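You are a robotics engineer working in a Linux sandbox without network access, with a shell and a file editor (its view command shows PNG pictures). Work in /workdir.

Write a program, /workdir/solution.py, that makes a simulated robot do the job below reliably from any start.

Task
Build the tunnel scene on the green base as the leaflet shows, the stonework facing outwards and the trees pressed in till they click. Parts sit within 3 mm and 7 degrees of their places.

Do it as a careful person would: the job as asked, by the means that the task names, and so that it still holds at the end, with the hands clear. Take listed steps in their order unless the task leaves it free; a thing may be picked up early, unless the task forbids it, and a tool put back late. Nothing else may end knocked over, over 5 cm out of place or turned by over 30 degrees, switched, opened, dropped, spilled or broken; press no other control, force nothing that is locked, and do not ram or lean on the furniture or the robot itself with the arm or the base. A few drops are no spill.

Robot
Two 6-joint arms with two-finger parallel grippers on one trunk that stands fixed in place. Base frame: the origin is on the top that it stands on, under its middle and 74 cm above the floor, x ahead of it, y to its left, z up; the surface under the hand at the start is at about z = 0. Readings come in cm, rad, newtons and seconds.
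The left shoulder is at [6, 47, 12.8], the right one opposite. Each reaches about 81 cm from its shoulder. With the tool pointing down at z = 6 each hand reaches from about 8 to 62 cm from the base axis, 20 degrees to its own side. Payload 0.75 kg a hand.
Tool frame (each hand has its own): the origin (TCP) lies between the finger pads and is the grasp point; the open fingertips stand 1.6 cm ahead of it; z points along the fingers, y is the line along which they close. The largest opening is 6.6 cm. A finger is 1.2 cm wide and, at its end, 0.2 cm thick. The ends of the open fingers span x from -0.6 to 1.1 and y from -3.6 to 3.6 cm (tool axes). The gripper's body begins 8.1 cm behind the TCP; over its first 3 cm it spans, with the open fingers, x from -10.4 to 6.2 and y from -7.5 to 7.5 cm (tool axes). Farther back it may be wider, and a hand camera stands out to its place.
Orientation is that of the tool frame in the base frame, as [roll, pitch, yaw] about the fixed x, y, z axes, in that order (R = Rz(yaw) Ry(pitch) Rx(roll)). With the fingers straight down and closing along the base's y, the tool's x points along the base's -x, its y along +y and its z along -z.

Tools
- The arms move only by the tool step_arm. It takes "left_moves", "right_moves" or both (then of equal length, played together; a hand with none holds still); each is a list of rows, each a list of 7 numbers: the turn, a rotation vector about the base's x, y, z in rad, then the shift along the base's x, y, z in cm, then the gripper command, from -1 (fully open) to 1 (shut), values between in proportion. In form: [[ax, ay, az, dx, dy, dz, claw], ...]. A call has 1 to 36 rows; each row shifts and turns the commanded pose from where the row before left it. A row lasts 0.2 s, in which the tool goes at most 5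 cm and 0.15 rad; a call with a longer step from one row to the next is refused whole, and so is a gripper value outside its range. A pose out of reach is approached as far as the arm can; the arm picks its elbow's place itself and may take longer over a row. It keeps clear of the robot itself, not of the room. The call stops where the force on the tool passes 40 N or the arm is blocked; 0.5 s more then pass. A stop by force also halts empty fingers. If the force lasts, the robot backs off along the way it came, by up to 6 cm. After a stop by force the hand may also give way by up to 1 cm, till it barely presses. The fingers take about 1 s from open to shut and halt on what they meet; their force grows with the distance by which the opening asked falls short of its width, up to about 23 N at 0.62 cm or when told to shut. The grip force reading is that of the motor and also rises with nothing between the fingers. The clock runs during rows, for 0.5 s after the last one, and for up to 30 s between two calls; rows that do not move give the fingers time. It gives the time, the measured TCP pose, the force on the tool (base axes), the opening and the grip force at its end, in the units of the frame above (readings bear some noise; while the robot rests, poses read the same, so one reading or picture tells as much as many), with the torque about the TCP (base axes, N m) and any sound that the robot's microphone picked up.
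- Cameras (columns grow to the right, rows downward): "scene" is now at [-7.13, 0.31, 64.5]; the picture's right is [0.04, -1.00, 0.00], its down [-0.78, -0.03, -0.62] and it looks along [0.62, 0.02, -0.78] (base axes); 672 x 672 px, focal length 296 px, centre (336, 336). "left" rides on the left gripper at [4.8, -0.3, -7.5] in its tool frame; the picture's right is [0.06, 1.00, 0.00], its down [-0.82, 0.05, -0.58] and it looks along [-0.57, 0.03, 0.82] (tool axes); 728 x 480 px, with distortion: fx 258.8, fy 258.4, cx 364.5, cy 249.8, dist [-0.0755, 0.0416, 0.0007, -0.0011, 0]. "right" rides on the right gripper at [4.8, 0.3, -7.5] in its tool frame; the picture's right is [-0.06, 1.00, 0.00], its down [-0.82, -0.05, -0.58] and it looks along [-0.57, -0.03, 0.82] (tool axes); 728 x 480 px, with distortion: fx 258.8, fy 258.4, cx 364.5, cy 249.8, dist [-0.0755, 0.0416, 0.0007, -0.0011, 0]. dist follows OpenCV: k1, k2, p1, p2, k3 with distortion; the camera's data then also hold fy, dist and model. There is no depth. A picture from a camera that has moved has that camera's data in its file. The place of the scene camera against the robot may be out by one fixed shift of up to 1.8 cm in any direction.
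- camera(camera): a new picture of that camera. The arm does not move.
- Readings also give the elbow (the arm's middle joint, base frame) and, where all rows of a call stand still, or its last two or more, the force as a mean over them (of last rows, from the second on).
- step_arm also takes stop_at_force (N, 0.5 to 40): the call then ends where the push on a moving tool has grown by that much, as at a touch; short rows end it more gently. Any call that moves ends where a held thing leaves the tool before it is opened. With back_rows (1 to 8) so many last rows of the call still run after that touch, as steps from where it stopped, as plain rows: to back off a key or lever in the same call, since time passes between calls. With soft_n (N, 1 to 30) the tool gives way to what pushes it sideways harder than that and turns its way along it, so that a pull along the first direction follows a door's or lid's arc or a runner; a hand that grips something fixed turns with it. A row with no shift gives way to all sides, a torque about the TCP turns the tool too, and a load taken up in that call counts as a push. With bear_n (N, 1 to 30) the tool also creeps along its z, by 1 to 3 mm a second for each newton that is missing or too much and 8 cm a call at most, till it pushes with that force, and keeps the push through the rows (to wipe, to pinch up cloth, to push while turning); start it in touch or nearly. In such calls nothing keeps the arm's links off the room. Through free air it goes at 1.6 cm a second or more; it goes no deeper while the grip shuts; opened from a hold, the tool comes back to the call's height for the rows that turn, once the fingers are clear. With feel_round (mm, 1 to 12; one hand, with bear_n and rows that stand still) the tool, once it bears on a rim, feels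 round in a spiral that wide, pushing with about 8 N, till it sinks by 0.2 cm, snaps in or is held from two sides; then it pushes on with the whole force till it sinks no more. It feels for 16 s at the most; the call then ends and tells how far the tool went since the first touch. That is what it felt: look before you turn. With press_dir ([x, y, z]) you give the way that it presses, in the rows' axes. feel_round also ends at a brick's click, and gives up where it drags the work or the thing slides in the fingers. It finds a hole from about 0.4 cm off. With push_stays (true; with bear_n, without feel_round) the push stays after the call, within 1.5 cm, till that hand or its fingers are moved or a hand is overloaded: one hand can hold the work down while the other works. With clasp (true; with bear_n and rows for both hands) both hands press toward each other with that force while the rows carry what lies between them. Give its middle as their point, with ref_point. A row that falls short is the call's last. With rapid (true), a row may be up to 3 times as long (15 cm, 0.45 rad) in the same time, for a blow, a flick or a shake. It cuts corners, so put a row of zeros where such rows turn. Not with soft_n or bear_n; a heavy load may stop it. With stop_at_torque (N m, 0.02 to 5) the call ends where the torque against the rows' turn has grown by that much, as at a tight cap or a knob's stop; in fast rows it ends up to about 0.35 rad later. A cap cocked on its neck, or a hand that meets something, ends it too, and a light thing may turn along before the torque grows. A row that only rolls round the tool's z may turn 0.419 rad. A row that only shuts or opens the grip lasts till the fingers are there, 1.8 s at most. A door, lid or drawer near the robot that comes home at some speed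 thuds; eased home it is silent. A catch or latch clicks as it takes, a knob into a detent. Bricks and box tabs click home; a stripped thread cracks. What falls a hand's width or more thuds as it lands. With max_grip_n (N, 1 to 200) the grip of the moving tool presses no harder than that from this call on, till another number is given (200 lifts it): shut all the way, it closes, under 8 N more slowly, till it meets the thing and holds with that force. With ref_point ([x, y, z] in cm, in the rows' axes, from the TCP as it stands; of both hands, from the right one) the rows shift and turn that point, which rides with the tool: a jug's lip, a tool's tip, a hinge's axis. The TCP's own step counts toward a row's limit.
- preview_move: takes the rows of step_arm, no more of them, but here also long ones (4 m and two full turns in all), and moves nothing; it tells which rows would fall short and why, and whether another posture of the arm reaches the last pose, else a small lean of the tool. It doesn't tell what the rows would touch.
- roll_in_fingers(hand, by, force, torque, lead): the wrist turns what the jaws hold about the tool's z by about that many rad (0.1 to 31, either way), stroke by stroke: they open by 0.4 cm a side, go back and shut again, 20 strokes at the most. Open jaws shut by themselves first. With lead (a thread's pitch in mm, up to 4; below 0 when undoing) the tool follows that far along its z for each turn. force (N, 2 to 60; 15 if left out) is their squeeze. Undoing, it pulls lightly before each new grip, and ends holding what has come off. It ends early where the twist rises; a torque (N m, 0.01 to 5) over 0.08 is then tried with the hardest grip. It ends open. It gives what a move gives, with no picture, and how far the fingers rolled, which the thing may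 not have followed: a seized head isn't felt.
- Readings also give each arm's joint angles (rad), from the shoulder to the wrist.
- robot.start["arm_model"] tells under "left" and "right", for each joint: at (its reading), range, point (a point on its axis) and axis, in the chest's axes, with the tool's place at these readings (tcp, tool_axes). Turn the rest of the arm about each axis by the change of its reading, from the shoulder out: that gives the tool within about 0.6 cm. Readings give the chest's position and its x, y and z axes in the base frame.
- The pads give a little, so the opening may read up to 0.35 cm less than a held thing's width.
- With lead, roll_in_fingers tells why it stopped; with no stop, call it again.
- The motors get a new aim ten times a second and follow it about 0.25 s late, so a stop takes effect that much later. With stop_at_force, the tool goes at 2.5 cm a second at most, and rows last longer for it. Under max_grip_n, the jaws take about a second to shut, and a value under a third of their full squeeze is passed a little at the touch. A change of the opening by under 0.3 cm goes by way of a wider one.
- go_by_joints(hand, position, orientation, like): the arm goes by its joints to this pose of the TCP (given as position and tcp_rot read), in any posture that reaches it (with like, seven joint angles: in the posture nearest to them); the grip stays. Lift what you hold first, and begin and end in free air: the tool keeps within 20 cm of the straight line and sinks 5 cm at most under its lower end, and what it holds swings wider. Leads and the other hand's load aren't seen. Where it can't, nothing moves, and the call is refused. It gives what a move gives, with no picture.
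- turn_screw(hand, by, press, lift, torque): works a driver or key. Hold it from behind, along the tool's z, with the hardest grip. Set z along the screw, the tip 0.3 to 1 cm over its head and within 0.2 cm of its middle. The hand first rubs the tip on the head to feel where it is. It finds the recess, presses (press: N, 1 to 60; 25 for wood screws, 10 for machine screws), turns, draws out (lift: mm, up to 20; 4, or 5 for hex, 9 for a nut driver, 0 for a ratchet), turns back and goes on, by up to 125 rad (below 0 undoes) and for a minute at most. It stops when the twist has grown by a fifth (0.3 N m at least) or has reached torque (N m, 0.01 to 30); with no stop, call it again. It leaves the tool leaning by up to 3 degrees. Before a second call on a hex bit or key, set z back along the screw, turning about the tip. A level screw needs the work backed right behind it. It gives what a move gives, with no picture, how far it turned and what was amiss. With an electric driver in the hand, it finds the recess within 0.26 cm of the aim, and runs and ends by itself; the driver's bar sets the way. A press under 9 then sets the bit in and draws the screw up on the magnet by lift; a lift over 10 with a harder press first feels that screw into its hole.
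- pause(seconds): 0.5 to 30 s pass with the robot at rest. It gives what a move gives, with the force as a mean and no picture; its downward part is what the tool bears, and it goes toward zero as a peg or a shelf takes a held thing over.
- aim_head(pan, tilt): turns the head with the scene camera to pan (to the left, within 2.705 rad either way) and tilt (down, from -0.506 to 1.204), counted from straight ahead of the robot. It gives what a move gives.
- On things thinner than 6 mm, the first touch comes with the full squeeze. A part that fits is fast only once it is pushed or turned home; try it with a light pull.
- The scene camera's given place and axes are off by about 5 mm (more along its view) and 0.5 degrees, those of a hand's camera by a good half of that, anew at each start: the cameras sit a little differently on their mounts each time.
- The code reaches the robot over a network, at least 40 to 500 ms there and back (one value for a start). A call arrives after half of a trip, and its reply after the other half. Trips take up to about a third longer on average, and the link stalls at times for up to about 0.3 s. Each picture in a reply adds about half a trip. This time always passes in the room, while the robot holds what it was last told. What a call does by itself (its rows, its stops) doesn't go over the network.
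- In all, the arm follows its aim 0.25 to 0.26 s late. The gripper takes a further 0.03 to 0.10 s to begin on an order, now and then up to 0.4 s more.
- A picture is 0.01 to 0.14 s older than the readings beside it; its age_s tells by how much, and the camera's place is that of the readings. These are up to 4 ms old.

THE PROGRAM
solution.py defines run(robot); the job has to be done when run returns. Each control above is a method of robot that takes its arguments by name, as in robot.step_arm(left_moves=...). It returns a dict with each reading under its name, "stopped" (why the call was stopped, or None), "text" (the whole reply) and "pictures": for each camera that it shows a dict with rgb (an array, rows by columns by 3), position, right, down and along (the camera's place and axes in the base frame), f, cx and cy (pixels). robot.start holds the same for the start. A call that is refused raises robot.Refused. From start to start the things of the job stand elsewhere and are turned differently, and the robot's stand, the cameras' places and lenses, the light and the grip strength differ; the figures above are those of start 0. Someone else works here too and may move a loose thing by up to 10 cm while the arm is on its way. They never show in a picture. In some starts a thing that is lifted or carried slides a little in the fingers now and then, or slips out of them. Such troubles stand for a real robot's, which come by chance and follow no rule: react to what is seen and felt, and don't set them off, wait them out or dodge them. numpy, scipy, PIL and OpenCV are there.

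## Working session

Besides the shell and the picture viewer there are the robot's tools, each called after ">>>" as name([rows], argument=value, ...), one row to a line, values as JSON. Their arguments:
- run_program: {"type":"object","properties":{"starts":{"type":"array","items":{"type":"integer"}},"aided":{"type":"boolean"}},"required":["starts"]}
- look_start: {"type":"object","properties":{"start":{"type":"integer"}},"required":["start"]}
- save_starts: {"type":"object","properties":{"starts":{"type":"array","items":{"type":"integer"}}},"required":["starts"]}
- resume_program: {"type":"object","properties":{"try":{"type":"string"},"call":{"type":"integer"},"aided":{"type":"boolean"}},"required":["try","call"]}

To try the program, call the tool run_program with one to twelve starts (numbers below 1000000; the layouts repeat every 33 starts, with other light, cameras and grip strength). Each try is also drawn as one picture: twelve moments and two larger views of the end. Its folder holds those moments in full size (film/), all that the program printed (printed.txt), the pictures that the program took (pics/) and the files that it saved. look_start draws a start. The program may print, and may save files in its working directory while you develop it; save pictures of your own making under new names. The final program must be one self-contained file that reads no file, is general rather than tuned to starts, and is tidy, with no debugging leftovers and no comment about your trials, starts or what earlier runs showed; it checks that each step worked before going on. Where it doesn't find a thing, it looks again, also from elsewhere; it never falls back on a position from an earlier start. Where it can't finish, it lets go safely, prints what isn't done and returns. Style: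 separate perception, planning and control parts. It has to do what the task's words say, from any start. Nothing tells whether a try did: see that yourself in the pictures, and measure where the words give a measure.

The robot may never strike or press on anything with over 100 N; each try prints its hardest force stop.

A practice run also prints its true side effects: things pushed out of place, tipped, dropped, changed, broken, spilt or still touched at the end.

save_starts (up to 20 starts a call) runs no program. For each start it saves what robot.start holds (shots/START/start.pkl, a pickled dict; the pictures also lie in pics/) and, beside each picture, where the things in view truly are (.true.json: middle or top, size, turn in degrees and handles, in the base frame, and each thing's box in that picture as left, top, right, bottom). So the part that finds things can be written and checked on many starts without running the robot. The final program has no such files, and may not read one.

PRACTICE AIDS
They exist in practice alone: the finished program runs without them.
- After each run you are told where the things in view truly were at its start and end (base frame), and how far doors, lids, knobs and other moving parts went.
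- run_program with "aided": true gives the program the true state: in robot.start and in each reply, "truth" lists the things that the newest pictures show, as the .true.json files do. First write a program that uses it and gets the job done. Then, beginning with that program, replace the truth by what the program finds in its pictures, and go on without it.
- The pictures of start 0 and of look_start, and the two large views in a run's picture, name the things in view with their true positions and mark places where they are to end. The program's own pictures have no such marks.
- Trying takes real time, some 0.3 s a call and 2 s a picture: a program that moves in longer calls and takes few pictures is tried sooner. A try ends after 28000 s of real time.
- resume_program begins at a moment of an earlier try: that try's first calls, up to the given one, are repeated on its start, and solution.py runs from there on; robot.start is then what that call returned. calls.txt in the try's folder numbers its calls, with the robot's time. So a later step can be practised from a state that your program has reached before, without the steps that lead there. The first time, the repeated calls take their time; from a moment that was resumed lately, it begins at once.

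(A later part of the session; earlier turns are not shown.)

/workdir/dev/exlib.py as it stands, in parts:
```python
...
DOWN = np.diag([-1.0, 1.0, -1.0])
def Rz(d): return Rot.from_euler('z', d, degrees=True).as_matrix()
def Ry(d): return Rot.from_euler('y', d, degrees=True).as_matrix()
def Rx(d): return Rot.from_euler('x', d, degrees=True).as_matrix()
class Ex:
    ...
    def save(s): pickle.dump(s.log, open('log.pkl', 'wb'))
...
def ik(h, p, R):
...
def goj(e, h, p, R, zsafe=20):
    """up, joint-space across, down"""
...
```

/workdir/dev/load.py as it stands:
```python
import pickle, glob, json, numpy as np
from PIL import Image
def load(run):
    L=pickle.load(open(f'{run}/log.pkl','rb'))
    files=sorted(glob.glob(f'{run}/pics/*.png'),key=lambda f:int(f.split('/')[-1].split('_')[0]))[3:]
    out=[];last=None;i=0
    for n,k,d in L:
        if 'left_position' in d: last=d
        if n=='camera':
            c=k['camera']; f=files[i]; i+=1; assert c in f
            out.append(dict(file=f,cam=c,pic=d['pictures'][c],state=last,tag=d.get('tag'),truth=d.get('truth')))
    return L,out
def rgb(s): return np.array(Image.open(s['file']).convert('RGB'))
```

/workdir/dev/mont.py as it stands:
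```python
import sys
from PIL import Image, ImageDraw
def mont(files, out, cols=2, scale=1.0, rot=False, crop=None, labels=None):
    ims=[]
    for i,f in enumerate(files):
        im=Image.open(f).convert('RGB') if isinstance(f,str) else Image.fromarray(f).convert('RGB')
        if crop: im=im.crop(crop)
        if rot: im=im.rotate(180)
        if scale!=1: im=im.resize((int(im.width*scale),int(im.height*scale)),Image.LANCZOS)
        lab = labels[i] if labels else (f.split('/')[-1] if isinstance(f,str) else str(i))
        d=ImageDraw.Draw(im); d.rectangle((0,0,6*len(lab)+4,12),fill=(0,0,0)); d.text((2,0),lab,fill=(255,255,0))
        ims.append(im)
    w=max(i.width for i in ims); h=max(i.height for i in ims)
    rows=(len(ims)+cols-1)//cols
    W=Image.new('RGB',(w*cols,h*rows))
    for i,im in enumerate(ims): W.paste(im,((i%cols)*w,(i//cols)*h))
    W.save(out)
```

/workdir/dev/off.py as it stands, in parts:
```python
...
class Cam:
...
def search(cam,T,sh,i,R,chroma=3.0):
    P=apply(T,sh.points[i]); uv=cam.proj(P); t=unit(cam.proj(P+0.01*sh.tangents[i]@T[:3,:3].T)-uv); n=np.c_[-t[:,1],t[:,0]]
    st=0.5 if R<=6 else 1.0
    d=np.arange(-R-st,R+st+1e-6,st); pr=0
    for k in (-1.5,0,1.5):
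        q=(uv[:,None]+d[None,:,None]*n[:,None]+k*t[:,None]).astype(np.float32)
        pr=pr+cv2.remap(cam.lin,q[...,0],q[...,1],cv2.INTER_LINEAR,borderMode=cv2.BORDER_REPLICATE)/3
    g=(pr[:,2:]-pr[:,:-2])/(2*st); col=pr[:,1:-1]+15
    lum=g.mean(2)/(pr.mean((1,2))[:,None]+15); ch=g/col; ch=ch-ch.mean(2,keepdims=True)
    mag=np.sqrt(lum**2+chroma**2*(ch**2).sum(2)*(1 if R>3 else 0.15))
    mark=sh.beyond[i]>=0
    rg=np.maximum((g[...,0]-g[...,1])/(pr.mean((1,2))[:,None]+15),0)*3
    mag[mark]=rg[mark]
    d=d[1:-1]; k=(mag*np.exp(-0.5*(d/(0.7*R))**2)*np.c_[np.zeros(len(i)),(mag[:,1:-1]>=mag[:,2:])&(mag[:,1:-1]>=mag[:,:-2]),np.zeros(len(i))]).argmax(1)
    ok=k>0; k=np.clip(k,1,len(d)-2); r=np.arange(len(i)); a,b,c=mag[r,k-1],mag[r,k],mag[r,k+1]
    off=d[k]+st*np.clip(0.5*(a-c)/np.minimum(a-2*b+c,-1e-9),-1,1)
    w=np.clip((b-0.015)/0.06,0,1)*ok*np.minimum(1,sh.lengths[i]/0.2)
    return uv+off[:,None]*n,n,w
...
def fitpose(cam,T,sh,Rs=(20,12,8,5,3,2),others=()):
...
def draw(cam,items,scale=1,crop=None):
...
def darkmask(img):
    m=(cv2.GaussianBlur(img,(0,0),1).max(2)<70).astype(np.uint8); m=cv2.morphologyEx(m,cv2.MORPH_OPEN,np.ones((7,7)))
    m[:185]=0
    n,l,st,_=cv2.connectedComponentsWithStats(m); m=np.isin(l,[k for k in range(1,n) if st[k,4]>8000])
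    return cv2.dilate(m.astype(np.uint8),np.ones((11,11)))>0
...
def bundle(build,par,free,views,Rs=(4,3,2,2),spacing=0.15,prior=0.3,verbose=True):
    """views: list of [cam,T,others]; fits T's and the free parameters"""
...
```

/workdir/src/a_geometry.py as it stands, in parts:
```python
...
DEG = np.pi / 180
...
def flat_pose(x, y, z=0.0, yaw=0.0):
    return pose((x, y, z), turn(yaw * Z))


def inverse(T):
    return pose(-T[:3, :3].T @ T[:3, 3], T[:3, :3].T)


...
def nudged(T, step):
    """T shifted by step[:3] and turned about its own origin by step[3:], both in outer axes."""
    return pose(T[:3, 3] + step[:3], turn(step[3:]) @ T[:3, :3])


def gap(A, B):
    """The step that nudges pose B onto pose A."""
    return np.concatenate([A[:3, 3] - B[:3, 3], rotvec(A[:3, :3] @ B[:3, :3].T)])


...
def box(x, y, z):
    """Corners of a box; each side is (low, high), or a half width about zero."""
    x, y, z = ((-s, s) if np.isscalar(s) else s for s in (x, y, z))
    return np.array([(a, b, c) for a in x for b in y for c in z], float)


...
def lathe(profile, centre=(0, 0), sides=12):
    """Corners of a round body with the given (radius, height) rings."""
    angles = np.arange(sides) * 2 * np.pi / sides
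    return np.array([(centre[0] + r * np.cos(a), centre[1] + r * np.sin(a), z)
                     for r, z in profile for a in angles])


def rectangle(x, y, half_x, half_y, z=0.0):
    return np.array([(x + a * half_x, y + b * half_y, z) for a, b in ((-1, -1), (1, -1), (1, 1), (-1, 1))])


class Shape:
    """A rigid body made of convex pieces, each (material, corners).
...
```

View /workdir/v/a.png

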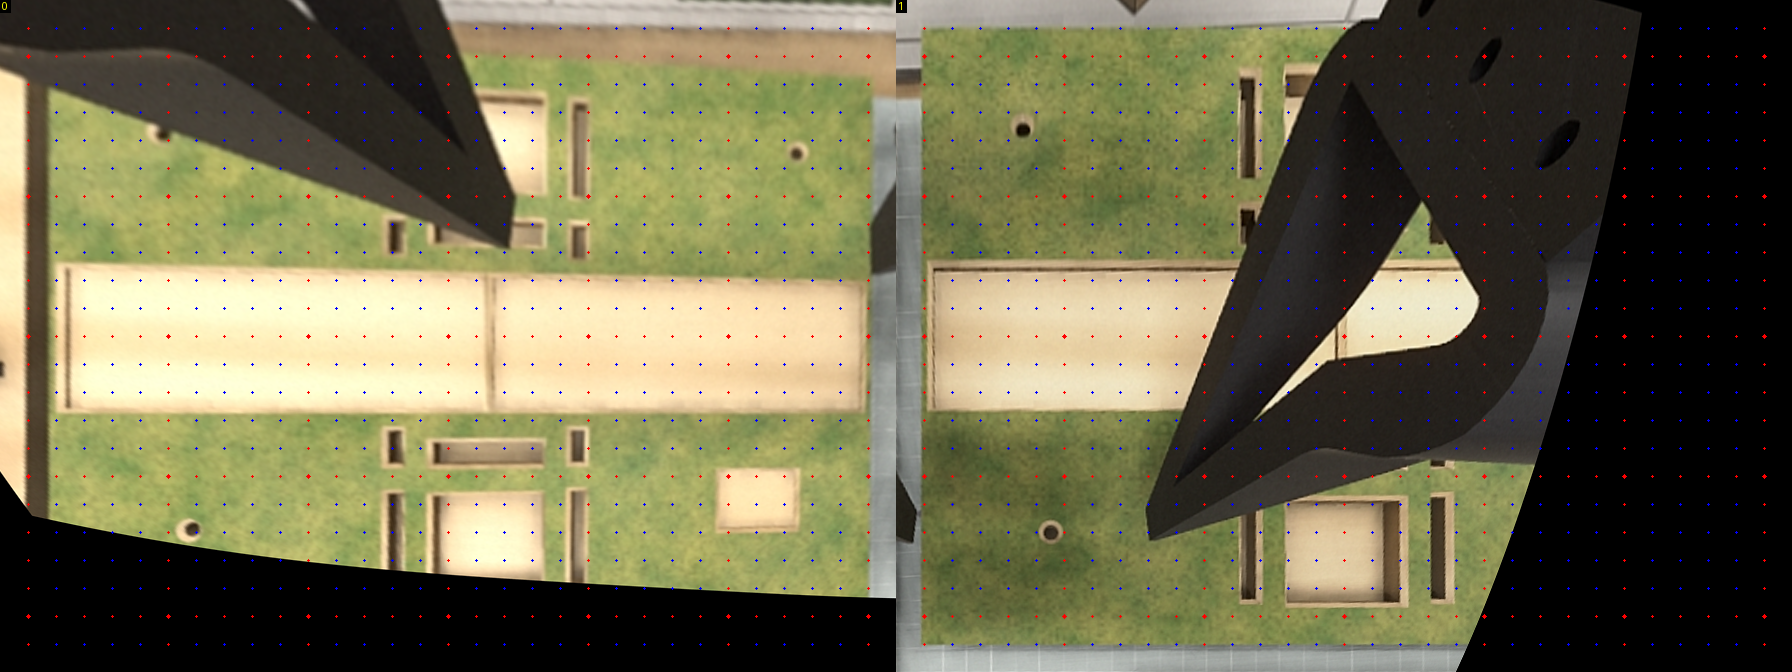

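```bash
cd /workdir; python3 - <<'EOF'
import re
s=open('dev/off.py').read()
s=s.replace("rg=np.maximum((g[...,0]-g[...,1])/(pr.mean((1,2))[:,None]+15),0)*3","rg=np.maximum((0.65*g[...,0]+0.35*g[...,2]-g[...,1])/(pr.mean((1,2))[:,None]+15),0)*3\n    if R<=2: rg=np.where(rg>0.02,mag,0)")
open('dev/off.py','w').write(s)
EOF
cat > dev/models0.py <<'EOF'
from off import *
def circle(x,y,r,n=16,z=0): return lathe([(r,z)],(x,y),n)
def base(p):
    m=[rectangle(0,0,p['bedx'],p['bedy']),rectangle(p['hx'],p['hy'],p['hw'],p['hd'])]
    for s in (-1,1):
        m+=[rectangle(0,s*p['hilly'],p['hillw'],p['hilld']),rectangle(0,s*p['sly'],p['slw'],p['sld'])]
        for u in (-1,1): m+=[rectangle(u*p['px'],s*p['py'],p['pw'],p['pd']),rectangle(u*p['wx'],s*p['wy'],p['ww'],p['wd'])]
    m+=[circle(p[f't{k}x'],p[f't{k}y'],p['tr']) for k in range(3)]
    return [(0,box(p['W'],p['D'],(-p['H'],0)))],[(1,0,c) for c in m]+[(1,0,rectangle(0,0,p['W'],p['D'])[::-1])]
pb=dict(W=15.1,D=11,H=2.2,bedx=14.9,bedy=2.75,hx=10.3,hy=-6,hw=1.6,hd=1.2,hilly=4.2,hillw=2.2,hilld=0.55,sly=7.6,slw=2.2,sld=2.0,px=3.3,py=4.0,pw=0.45,pd=0.75,wx=3.3,wy=7.55,ww=0.45,wd=2.0,t0x=-10.5,t0y=-7,t1x=-11.5,t1y=7.5,t2x=12,t2y=7.8,tr=0.45)
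EOF
cat > dev/t1.py <<'EOF'
from models0 import *
import off
L,S=load('runs/004_start4'); S=[s for s in S if s['tag']]
sh=Shape(*base(pb)); k=sh.beyond>=0
import copy
mk=copy.copy(sh)
for a in 'points tangents left right material beyond lengths'.split(): setattr(mk,a,getattr(sh,a)[k])
B=flat_pose(34.1,-0.5,3.3,-90*DEG)
for off.PIXOFF in (0,0.5):
  V=[];ims=[]
  for k in (0,1,2,3,4,6,41,42,43,44,45,46):
    cam=Cam(S[k]['pic'],rgb(S[k])); cam.mask=darkmask(cam.img)
    T,q,n=fitpose(cam,inverse(cam.T)@B,mk,(30,30,20,20,12,12,8,5,3))
    if off.PIXOFF==0: print(k,S[k]['cam'],round(q,2),n,gap(B@inverse(T),cam.T)*[1,1,1,57,57,57])
    V.append([cam,T,()])
  p=bundle(base,pb,[k for k in pb if k!='W'],V,(5,3,2,2))
sh=Shape(*base(p))
mont([draw(V[i][0],[(V[i][1],sh)],1.2) for i in (0,4,9,10)],'v/a.png',rot=True)
EOF
time python3 dev/t1.py
```

```text
0 left 0.52 689 [-0.341 -0.367  0.265  0.397 -0.503  0.326]
1 left 0.6 682 [-0.277 -0.311  0.147  0.293 -0.222  0.242]
2 left 0.76 542 [ 0.061 -0.555  0.096  0.85  -0.379 -0.146]
3 left 0.55 343 [ 0.138 -0.639  0.064  0.931 -0.051 -0.145]
4 left 0.87 917 [-0.026 -0.611  0.429 -0.777 -0.601 -0.018]
6 left 0.63 462 [-0.067 -0.072  0.146  0.863 -0.141  0.022]
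41 right 0.69 676 [ 0.264  0.229  0.64   1.23   2.31  -2.534]
42 right 0.71 647 [ 0.047  0.216  0.271  1.147  2.318 -3.113]
43 right 0.6 404 [ 0.291  0.167  0.425  1.509  2.57  -2.43 ]
44 right 0.76 891 [ 0.247  0.085  0.571  1.394  2.269 -1.628]
45 right 0.58 707 [-0.268 -0.267  0.216  1.304  2.044 -2.206]
46 right 0.58 795 [-0.208 -0.212  0.259  1.595  2.162 -2.583]
D=10.996(0.004) H=2.002(0.007) bedx=14.909(0.005) bedy=2.697(0.002) hx=10.509(0.007) hy=-6.201(0.006) hw=1.696(0.006) hd=1.294(0.006) hilly=4.248(0.003) hillw=2.200(0.005) hilld=0.596(0.002) sly=7.700(0.004) slw=2.195(0.003) sld=1.997(0.003) px=3.402(0.003) py=4.000(0.004) pw=0.425(0.003) pd=0.797(0.004) wx=3.403(0.002) wy=7.579(0.005) ww=0.426(0.002) wd=1.997(0.004) t0x=-10.501(0.015) t0y=-6.999(0.014) t1x=-11.502(0.016) t1y=7.503(0.018) t2x=12.005(0.016) t2y=7.796(0.017) tr=0.431(0.007)
median resid [0.13 0.15 0.12 0.11 0.18 0.14 0.13 0.16 0.12 0.14 0.25 0.19]
D=11.003(0.004) H=2.004(0.007) bedx=14.909(0.005) bedy=2.698(0.002) hx=10.510(0.007) hy=-6.204(0.006) hw=1.696(0.006) hd=1.296(0.006) hilly=4.250(0.003) hillw=2.201(0.005) hilld=0.597(0.002) sly=7.705(0.004) slw=2.197(0.003) sld=1.998(0.003) px=3.404(0.003) py=4.003(0.004) pw=0.426(0.003) pd=0.798(0.004) wx=3.405(0.002) wy=7.584(0.005) ww=0.427(0.002) wd=1.998(0.004) t0x=-10.502(0.014) t0y=-7.004(0.014) t1x=-11.507(0.016) t1y=7.508(0.018) t2x=12.003(0.016) t2y=7.803(0.017) tr=0.431(0.007)
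median resid [0.12 0.13 0.12 0.11 0.19 0.14 0.13 0.15 0.12 0.14 0.19 0.16]
real	0m6.225s
user	0m5.989s
sys	0m0.204s
```

View /workdir/v/a.png

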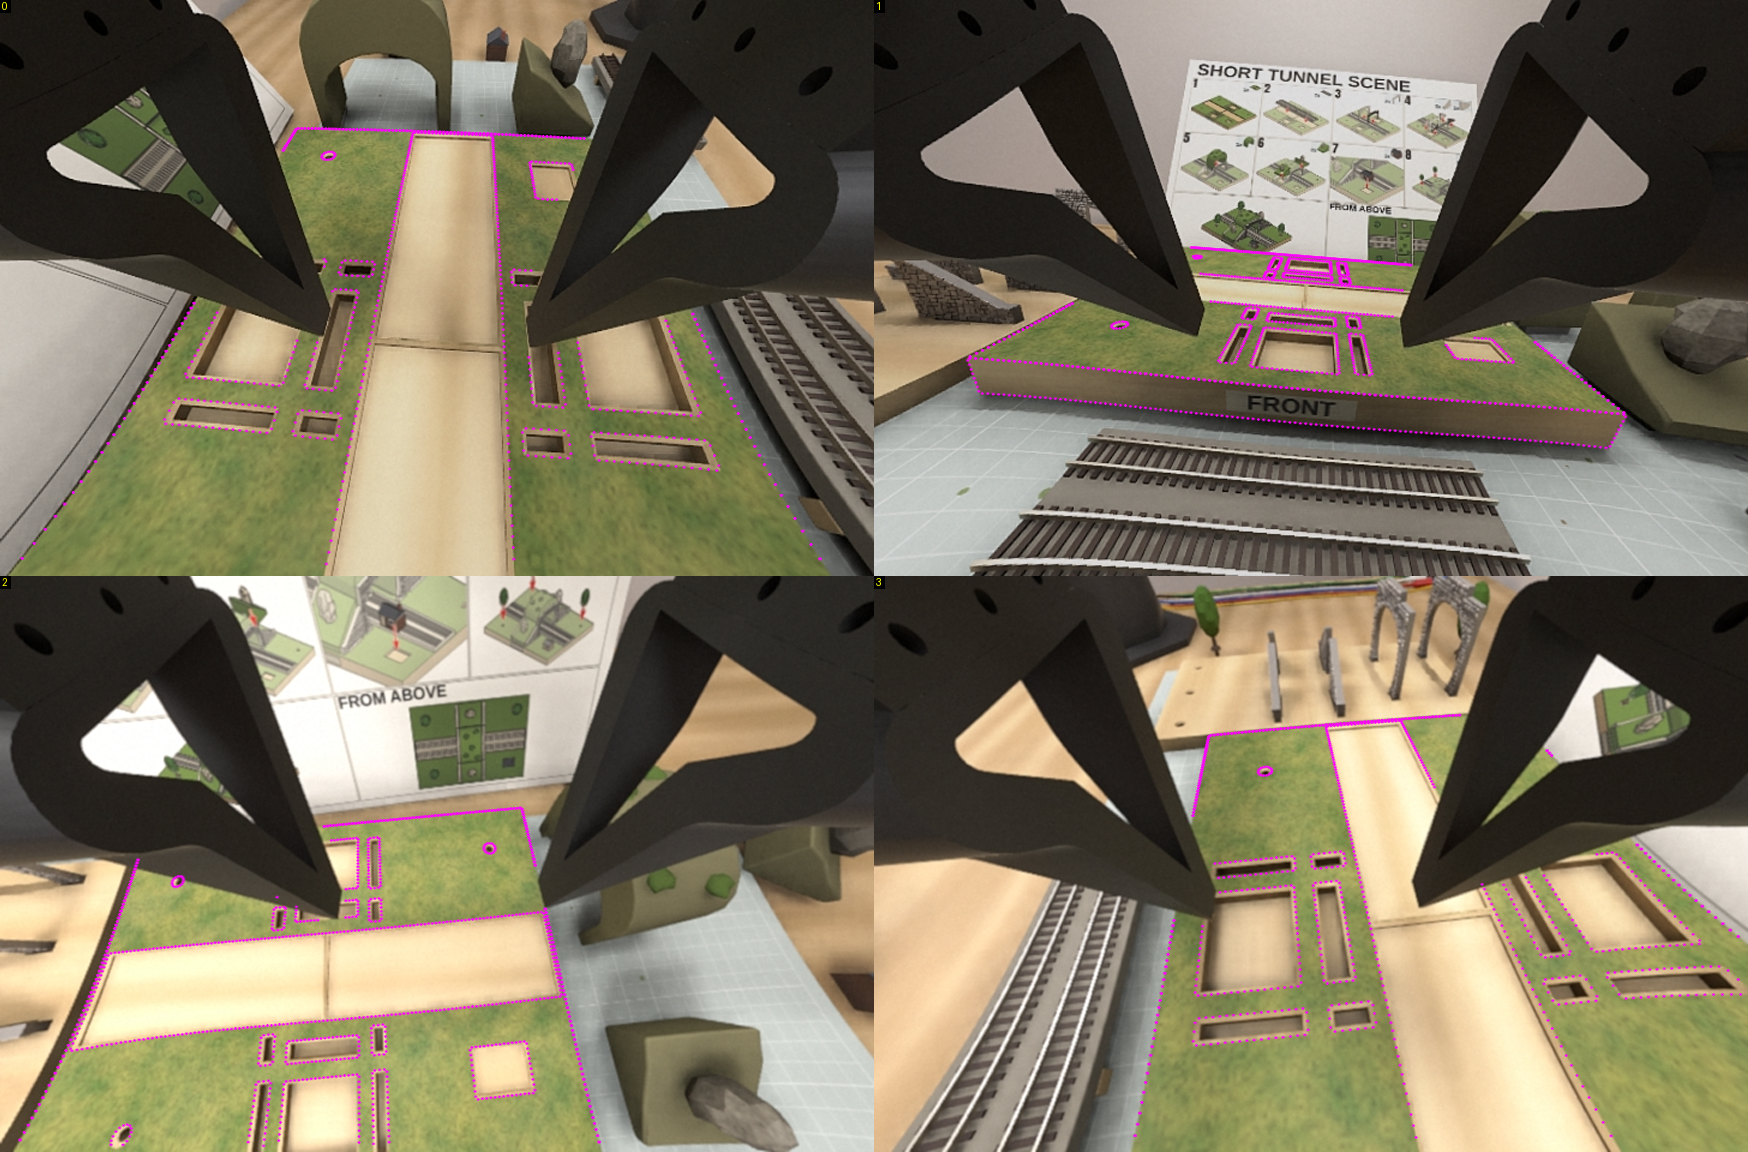

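```bash
cd /workdir
cat > dev/e4.py <<'EOF'
def run(robot):
    e = Ex(robot); rng = np.random.default_rng(int(abs(robot.start['left_position'][0]) * 100))
    body = np.array([(x, y, z) for x in (-10.4, 0, 6.2) for y in (-7.5, 7.5) for z in (-8.1, -20)] + [(x, y, 1.6) for x in (-1, 1) for y in (-4, 4)])
    try:
        goj(e, 'left', [25, 40, 28], DOWN); goj(e, 'right', [25, -40, 28], DOWN)
        b = np.array(e.cam('scene')['truth'][0]['centre']); e.log[-1][2]['tag'] = ('scene', 0, 0)
        for h in ('left', 'right'):
            n = 0
            while n < 36:
                tgt = b + [rng.uniform(-14, 8), rng.uniform(-8, 24) * (1 if h == 'left' else -1), 1]
                az = rng.uniform(-180, 180)
                R = Rz(az) @ Ry(-rng.uniform(-45, 40)) @ Rx(rng.uniform(-12, 12)) @ DOWN
                p = tgt - R[:, 2] * rng.uniform(4, 16)
                P = body @ R.T + p
                onbase = abs(p[1] - b[1]) < 9 and abs(p[0] - b[0]) < 10
                if P[:12, 2].min() < 12 or P[12:, 2].min() < (6.5 if onbase else 13.5): continue
                if ((P[:, 0] - b[0] - 15.4) * 0.77 - P[:, 2] * 0.64).max() > -4: continue
                c = R.T @ (b - p) - [4.8, 0, -7.5]; al = c @ [-0.57, 0, 0.82]
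                if al < 3 or abs(c[1] / al) > 0.8 or not -0.8 < c @ [-0.82, 0, -0.57] / al < 0.3: continue
                q = ik(h, p, R); q2 = ik(h, [p[0], p[1], max(p[2], 18)], R)
                if q is None or q2 is None or min(q[4], q2[4]) < 0.5 or abs(q[3]) > 1.2: continue
                if goj(e, h, p, R, 18):
                    n += 1; e.cam(h); e.log[-1][2]['tag'] = ('cal', az, 0)
            if h == 'right':
                for u, v in ((-6, 13.5), (-9, 12), (-10, 4.5), (10, 4.5), (16, 13.5)):
                    R = Rz(30) @ Ry(-30) @ DOWN
                    if goj(e, h, b + [15.4 + v * 0.64, u, v * 0.77 - 2.2] - R[:, 2] * 6.5, R, 16): e.cam(h); e.log[-1][2]['tag'] = ('leaf', u, v)
            goj(e, h, [25, 40 if h == 'left' else -40, 28], DOWN)
    finally:
        e.save()
EOF
cat dev/exlib.py dev/e4.py | sed "s/^        print('go'.*$/        pass/" > solution.py
```

```text
(no output)
```

>>> run_program(starts=[1,18,21,28], aided=true)

```text
start 1: the program ran to its end; ended at 457 s after 300 calls; force stops 0; side effects: none; picture: runs/006_start1/film.png
truly, at the start (base frame, cm): scenic base middle [29.1, -0.5, 2.2], turned -90.0 degrees; double track middle [13.2, -0.5, 2.3], turned -90.0 degrees; painted portal middle [38.0, 24.0, 5.3], turned -90.0 degrees; painted left-hand wall middle [28.0, 28.0, 3.8], turned -90.0 degrees; painted right-hand wall middle [28.0, 20.0, 3.8], turned -90.0 degrees; grassy slope middle [16.3, -37.2, 3.5], turned -5.0 degrees; double track middle [13.2, -24.5, 2.3], turned -90.0 degrees; painted portal middle [33.0, 24.0, 5.3], turned -90.0 degrees; painted left-hand wall middle [23.0, 28.0, 3.8], turned -90.0 degrees; painted right-hand wall middle [23.0, 20.0, 3.8], turned -90.0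 degrees; grassy slope middle [21.5, -29.5, 4.6], turned -90.0 degrees; hollow hill middle [33.6, -27.1, 5.9], turned -168.0 degrees; lineside hut middle [32.1, -38.3, 1.4], turned -38.0 degrees; model tree middle [44.2, 28.8, 3.5], turned -103.0 degrees; model tree middle [1.3, 32.9, 1.3], turned 150.0 degrees; model tree middle [7.2, 5.6, 3.5], turned -106.0 degrees
truly, at the end (base frame, cm): scenic base middle [29.1, -0.5, 2.2], turned -90.0 degrees; double track middle [13.2, -0.5, 2.3], turned -90.0 degrees; painted portal middle [38.0, 24.0, 5.3], turned -90.0 degrees; painted left-hand wall middle [28.0, 28.0, 3.8], turned -90.0 degrees; painted right-hand wall middle [28.0, 20.0, 3.8], turned -90.0 degrees; grassy slope middle [16.3, -37.2, 3.5], turned -5.0 degrees; double track middle [13.2, -24.5, 2.3], turned -90.0 degrees; painted portal middle [33.0, 24.0, 5.3], turned -90.0 degrees; painted left-hand wall middle [23.0, 28.0, 3.8], turned -90.0 degrees; painted right-hand wall middle [23.0, 20.0, 3.8], turned -90.0 degrees; grassy slope middle [21.5, -29.5, 4.6], turned -90.0 degrees; hollow hill middle [33.6, -27.1, 5.9], turned -168.0 degrees; lineside hut middle [32.1, -38.3, 1.4], turned -38.0 degrees; model tree middle [44.2, 28.8, 3.5], turned -103.0 degrees; model tree middle [1.3, 32.9, 1.3], turned 150.0 degrees; model tree middle [7.2, 5.6, 3.5], turned -106.0 degrees
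unreachable right [44.56541744  7.875       9.09416512]
unreachable right [50.32541744 13.875      16.02416512]

start 18: the program ran to its end; ended at 471 s after 297 calls; force stops 0; side effects: none; picture: runs/006_start18/film.png
truly, at the start (base frame, cm): scenic base middle [29.1, -0.5, 2.2], turned -90.0 degrees; double track middle [13.2, -0.5, 2.3], turned -90.0 degrees; painted portal middle [38.0, 24.0, 5.3], turned -90.0 degrees; painted left-hand wall middle [28.0, 28.0, 3.8], turned -90.0 degrees; painted right-hand wall middle [28.0, 20.0, 3.8], turned -90.0 degrees; grassy slope middle [31.4, -37.3, 3.7], turned 128.0 degrees; double track middle [13.2, -24.5, 2.3], turned -90.0 degrees; painted portal middle [33.0, 24.0, 5.3], turned -90.0 degrees; painted left-hand wall middle [23.0, 28.0, 3.8], turned -90.0 degrees; painted right-hand wall middle [23.0, 20.0, 3.8], turned -90.0 degrees; grassy slope middle [32.4, -23.2, 4.6], turned -29.0 degrees; hollow hill middle [43.1, -36.0, 5.3], turned 20.0 degrees; lineside hut middle [6.8, -16.1, 1.4], turned -126.0 degrees; model tree middle [4.9, 8.4, 3.5], turned 168.0 degrees; model tree middle [16.3, 36.3, 3.5], turned 21.0 degrees; model tree middle [7.2, 15.6, 3.5], turned -17.0 degrees
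truly, at the end (base frame, cm): scenic base middle [29.1, -0.5, 2.2], turned -90.0 degrees; double track middle [13.2, -0.5, 2.3], turned -90.0 degrees; painted portal middle [38.0, 24.0, 5.3], turned -90.0 degrees; painted left-hand wall middle [28.0, 28.0, 3.8], turned -90.0 degrees; painted right-hand wall middle [28.0, 20.0, 3.8], turned -90.0 degrees; grassy slope middle [31.4, -37.3, 3.7], turned 128.0 degrees; double track middle [13.2, -24.5, 2.3], turned -90.0 degrees; painted portal middle [33.0, 24.0, 5.3], turned -90.0 degrees; painted left-hand wall middle [23.0, 28.0, 3.8], turned -90.0 degrees; painted right-hand wall middle [23.0, 20.0, 3.8], turned -90.0 degrees; grassy slope middle [32.4, -23.2, 4.6], turned -29.0 degrees; hollow hill middle [43.1, -36.0, 5.3], turned 20.0 degrees; lineside hut middle [6.8, -16.1, 1.4], turned -126.0 degrees; model tree middle [4.9, 8.4, 3.5], turned 168.0 degrees; model tree middle [16.3, 36.3, 3.5], turned 21.0 degrees; model tree middle [7.2, 15.6, 3.5], turned -17.0 degrees
unreachable right [44.56541744  7.875       9.09416512]
unreachable right [50.32541744 13.875      16.02416512]

start 21: the program ran to its end; ended at 491 s after 305 calls; force stops 0; side effects: none; picture: runs/006_start21/film.png
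truly, at the start (base frame, cm): scenic base middle [29.1, -0.5, 2.2], turned -90.0 degrees; double track middle [13.2, -0.5, 2.3], turned -90.0 degrees; painted portal middle [38.0, 24.0, 5.3], turned -90.0 degrees; painted left-hand wall middle [28.0, 28.0, 3.8], turned -90.0 degrees; painted right-hand wall middle [28.0, 20.0, 3.8], turned -90.0 degrees; grassy slope middle [5.3, -14.5, 3.5], turned -41.0 degrees; double track middle [13.2, -24.5, 2.3], turned -90.0 degrees; painted portal middle [33.0, 24.0, 5.3], turned -90.0 degrees; painted left-hand wall middle [23.0, 28.0, 3.8], turned -90.0 degrees; painted right-hand wall middle [23.0, 20.0, 3.8], turned -90.0 degrees; grassy slope middle [33.1, -31.4, 4.6], turned 6.0 degrees; hollow hill middle [26.1, -22.2, 5.9], turned -95.0 degrees; lineside hut middle [39.9, -35.0, 1.9], turned -57.0 degrees; model tree middle [43.7, 28.7, 3.5], turned 76.0 degrees; model tree middle [6.7, 26.3, 3.5], turned -123.0 degrees; model tree middle [9.3, 31.2, 3.5], turned -16.0 degrees
truly, at the end (base frame, cm): scenic base middle [29.1, -0.5, 2.2], turned -90.0 degrees; double track middle [13.2, -0.5, 2.3], turned -90.0 degrees; painted portal middle [38.0, 24.0, 5.3], turned -90.0 degrees; painted left-hand wall middle [28.0, 28.0, 3.8], turned -90.0 degrees; painted right-hand wall middle [28.0, 20.0, 3.8], turned -90.0 degrees; grassy slope middle [5.3, -14.5, 3.5], turned -41.0 degrees; double track middle [13.2, -24.5, 2.3], turned -90.0 degrees; painted portal middle [33.0, 24.0, 5.3], turned -90.0 degrees; painted left-hand wall middle [23.0, 28.0, 3.8], turned -90.0 degrees; painted right-hand wall middle [23.0, 20.0, 3.8], turned -90.0 degrees; grassy slope middle [33.1, -31.4, 4.6], turned 6.0 degrees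; hollow hill middle [26.1, -22.2, 5.9], turned -95.0 degrees; lineside hut middle [39.9, -35.0, 1.9], turned -57.0 degrees; model tree middle [43.7, 28.7, 3.5], turned 76.0 degrees; model tree middle [6.7, 26.3, 3.5], turned -123.0 degrees; model tree middle [9.3, 31.2, 3.5], turned -16.0 degrees
unreachable right [44.56541744  7.875       9.09416512]
unreachable right [50.32541744 13.875      16.02416512]

start 28: the program ran to its end; ended at 576 s after 305 calls; force stops 0; side effects: none; picture: runs/006_start28/film.png
truly, at the start (base frame, cm): scenic base middle [34.1, 4.5, 2.2], turned -90.0 degrees; double track middle [18.2, 4.5, 2.3], turned -90.0 degrees; painted portal middle [43.0, 29.0, 5.3], turned -90.0 degrees; painted left-hand wall middle [33.0, 33.0, 3.8], turned -90.0 degrees; painted right-hand wall middle [33.0, 25.0, 3.8], turned -90.0 degrees; grassy slope middle [40.0, -33.6, 3.5], turned -95.0 degrees; double track middle [18.2, -19.5, 2.3], turned -90.0 degrees; painted portal middle [38.0, 29.0, 5.3], turned -90.0 degrees; painted left-hand wall middle [28.0, 33.0, 3.8], turned -90.0 degrees; painted right-hand wall middle [28.0, 25.0, 3.8], turned -90.0 degrees; grassy slope middle [11.3, -13.7, 3.5], turned -1.0 degrees; hollow hill middle [39.0, -16.5, 5.9], turned -90.0 degrees; lineside hut middle [47.5, -24.5, 1.4], turned -127.0 degrees; model tree middle [35.9, 40.2, 3.5], turned 147.0 degrees; model tree middle [24.9, 38.9, 3.5], turned 24.0 degrees; model tree middle [12.2, 13.3, 3.5], turned -58.0 degrees
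truly, at the end (base frame, cm): scenic base middle [34.1, 4.5, 2.2], turned -90.0 degrees; double track middle [18.2, 4.5, 2.3], turned -90.0 degrees; painted portal middle [43.0, 29.0, 5.3], turned -90.0 degrees; painted left-hand wall middle [33.0, 33.0, 3.8], turned -90.0 degrees; painted right-hand wall middle [33.0, 25.0, 3.8], turned -90.0 degrees; grassy slope middle [40.0, -33.6, 3.5], turned -95.0 degrees; double track middle [18.2, -19.5, 2.3], turned -90.0 degrees; painted portal middle [38.0, 29.0, 5.3], turned -90.0 degrees; painted left-hand wall middle [28.0, 33.0, 3.8], turned -90.0 degrees; painted right-hand wall middle [28.0, 25.0, 3.8], turned -90.0 degrees; grassy slope middle [11.3, -13.7, 3.5], turned -1.0 degrees; hollow hill middle [39.0, -16.5, 5.9], turned -90.0 degrees; lineside hut middle [47.5, -24.5, 1.4], turned -127.0 degrees; model tree middle [35.9, 40.2, 3.5], turned 147.0 degrees; model tree middle [24.9, 38.9, 3.5], turned 24.0 degrees; model tree middle [12.2, 13.3, 3.5], turned -58.0 degrees
unreachable right [49.56541744 12.875       9.09416512]
unreachable right [55.32541744 18.875      16.02416512]
```

```bash
cd /workdir; cat >> dev/models0.py <<'EOF'
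pb.update(H=2.0,bedy=2.7,hx=10.5,hy=-6.2,hw=1.7,hd=1.3,hilly=4.25,hilld=0.6,sly=7.7,px=3.4,pw=0.425,pd=0.8,wx=3.4,wy=7.58,ww=0.425,tr=0.43)
import copy
def only(sh,k):
    mk=copy.copy(sh)
    for a in 'points tangents left right material beyond lengths'.split(): setattr(mk,a,getattr(sh,a)[k])
    return mk
EOF
cat > dev/t2.py <<'EOF'
from models0 import *
import off
off.PIXOFF=0.5
sh=Shape(*base(pb)); mk=only(sh,sh.beyond>=0)
for run in sys.argv[1:]:
    L,S=load(run); b=L[0][2]['truth'][0]['centre']; B=flat_pose(b[0],b[1],3.3,-90*DEG); out={}; corr={}
    for k,s in enumerate(S):
        if s['cam']=='scene': continue
        cam=Cam(s['pic'],rgb(s)); cam.mask=darkmask(cam.img); best=(None,-1,0)
        c=np.median(corr[s['cam']],0) if s['cam'] in corr else np.zeros(6)
        for tr in range(8):
            T0=nudged(cam.T,c+np.r_[0,0,0,np.random.randn(3)*0.04*(tr>0)])
            r=fitpose(cam,inverse(T0)@B,mk,(25,20,12,12,8,5,3,2,2) if tr!=1 else (12,8,8,5,3,2,2))
            if r[1]>best[1]: best=r
            if best[1]>0.8: break
        T,q,n=best
        if q>0.65 and n>300:
            out[k]=(B@inverse(T),q,n); corr.setdefault(s['cam'],[]).append(gap(B@inverse(T),cam.T))
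    print(run,len(out),len(S)); 
    for h in corr: print(h,np.mean(corr[h],0)*[1,1,1,57,57,57],np.std(corr[h],0)*[1,1,1,57,57,57])
    pickle.dump(out,open(run+'/cams.pkl','wb'))
EOF
(python3 dev/t2.py runs/006_start1 runs/006_start18 runs/004_start4 runs/005_start7 & python3 dev/t2.py runs/006_start21 runs/006_start28 runs/005_start9 runs/005_start23; wait)
python3 -c "
import sys; sys.path.insert(0,'dev')
from mont import mont; from load import *
F=[]
for r in (1,18,21):
    L,S=load(f'runs/006_start{r}'); F+=[s['file'] for s in S if s['tag'][0]=='leaf'][::2]
mont(F,'v/a.png',rot=True,scale=2.2,cols=3,crop=(230,70,500,330))
"
```

```text
runs/006_start21 72 76
left [ 1.031  0.981 -0.203 -0.748  5.137  3.263] [0.445 0.447 0.464 0.919 0.312 0.748]
right [-0.268 -0.099  0.267  1.017  1.385 -4.109] [0.452 0.38  0.161 0.793 0.707 0.252]
runs/006_start28 72 76
left [ 0.437  0.727  0.376 -1.388  3.5    0.072] [0.333 0.314 0.313 0.989 0.649 0.681]
right [-0.214  0.307 -0.26  -0.697 -1.637 -0.591] [0.186 0.215 0.166 0.623 0.517 0.41 ]
runs/005_start9 30 37
left [-0.467 -0.805 -0.12  -0.776 -2.456  1.228] [0.13  0.179 0.071 0.194 0.184 0.097]
right [ 0.044  0.261 -0.08   0.056 -2.018  2.237] [0.011 0.01  0.008 0.02  0.015 0.015]
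runs/005_start23 28 37
left [ 0.884  1.031  0.3    1.089  3.619 -0.548] [0.085 0.089 0.122 0.073 0.063 0.162]
right [-0.249  0.269 -0.003 -0.702  3.623  1.104] [0.009 0.006 0.019 0.011 0.006 0.009]
runs/006_start1 72 76
left [-0.432 -0.594 -0.471 -0.627 -1.778  3.26 ] [0.255 0.228 0.215 1.308 0.856 0.583]
right [ 0.354 -0.204 -0.001 -1.618 -0.192  2.915] [0.142 0.139 0.117 0.77  0.555 0.327]
runs/006_start18 72 76
left [ 0.009 -0.099 -0.174  1.595 -2.104 -1.241] [0.254 0.197 0.171 0.276 0.324 0.276]
right [ 0.433 -0.605  0.678  0.429  2.712  0.685] [0.277 0.211 0.237 1.08  0.443 0.509]
runs/004_start4 30 72
left [-0.225 -0.254  0.258  0.214 -0.105 -0.129] [0.35  0.56  0.206 0.759 0.442 0.276]
right [ 0.047 -0.085  0.25   1.629  2.062 -2.521] [0.144 0.235 0.193 0.317 0.342 0.438]
runs/005_start7 30 37
left [-0.06   0.107 -0.138  2.182 -0.876  1.895] [0.238 0.185 0.086 0.09  0.109 0.108]
right [-0.55   0.662 -0.443 -2.194 -0.251  1.401] [0.012 0.006 0.005 0.008 0.006 0.007]
```

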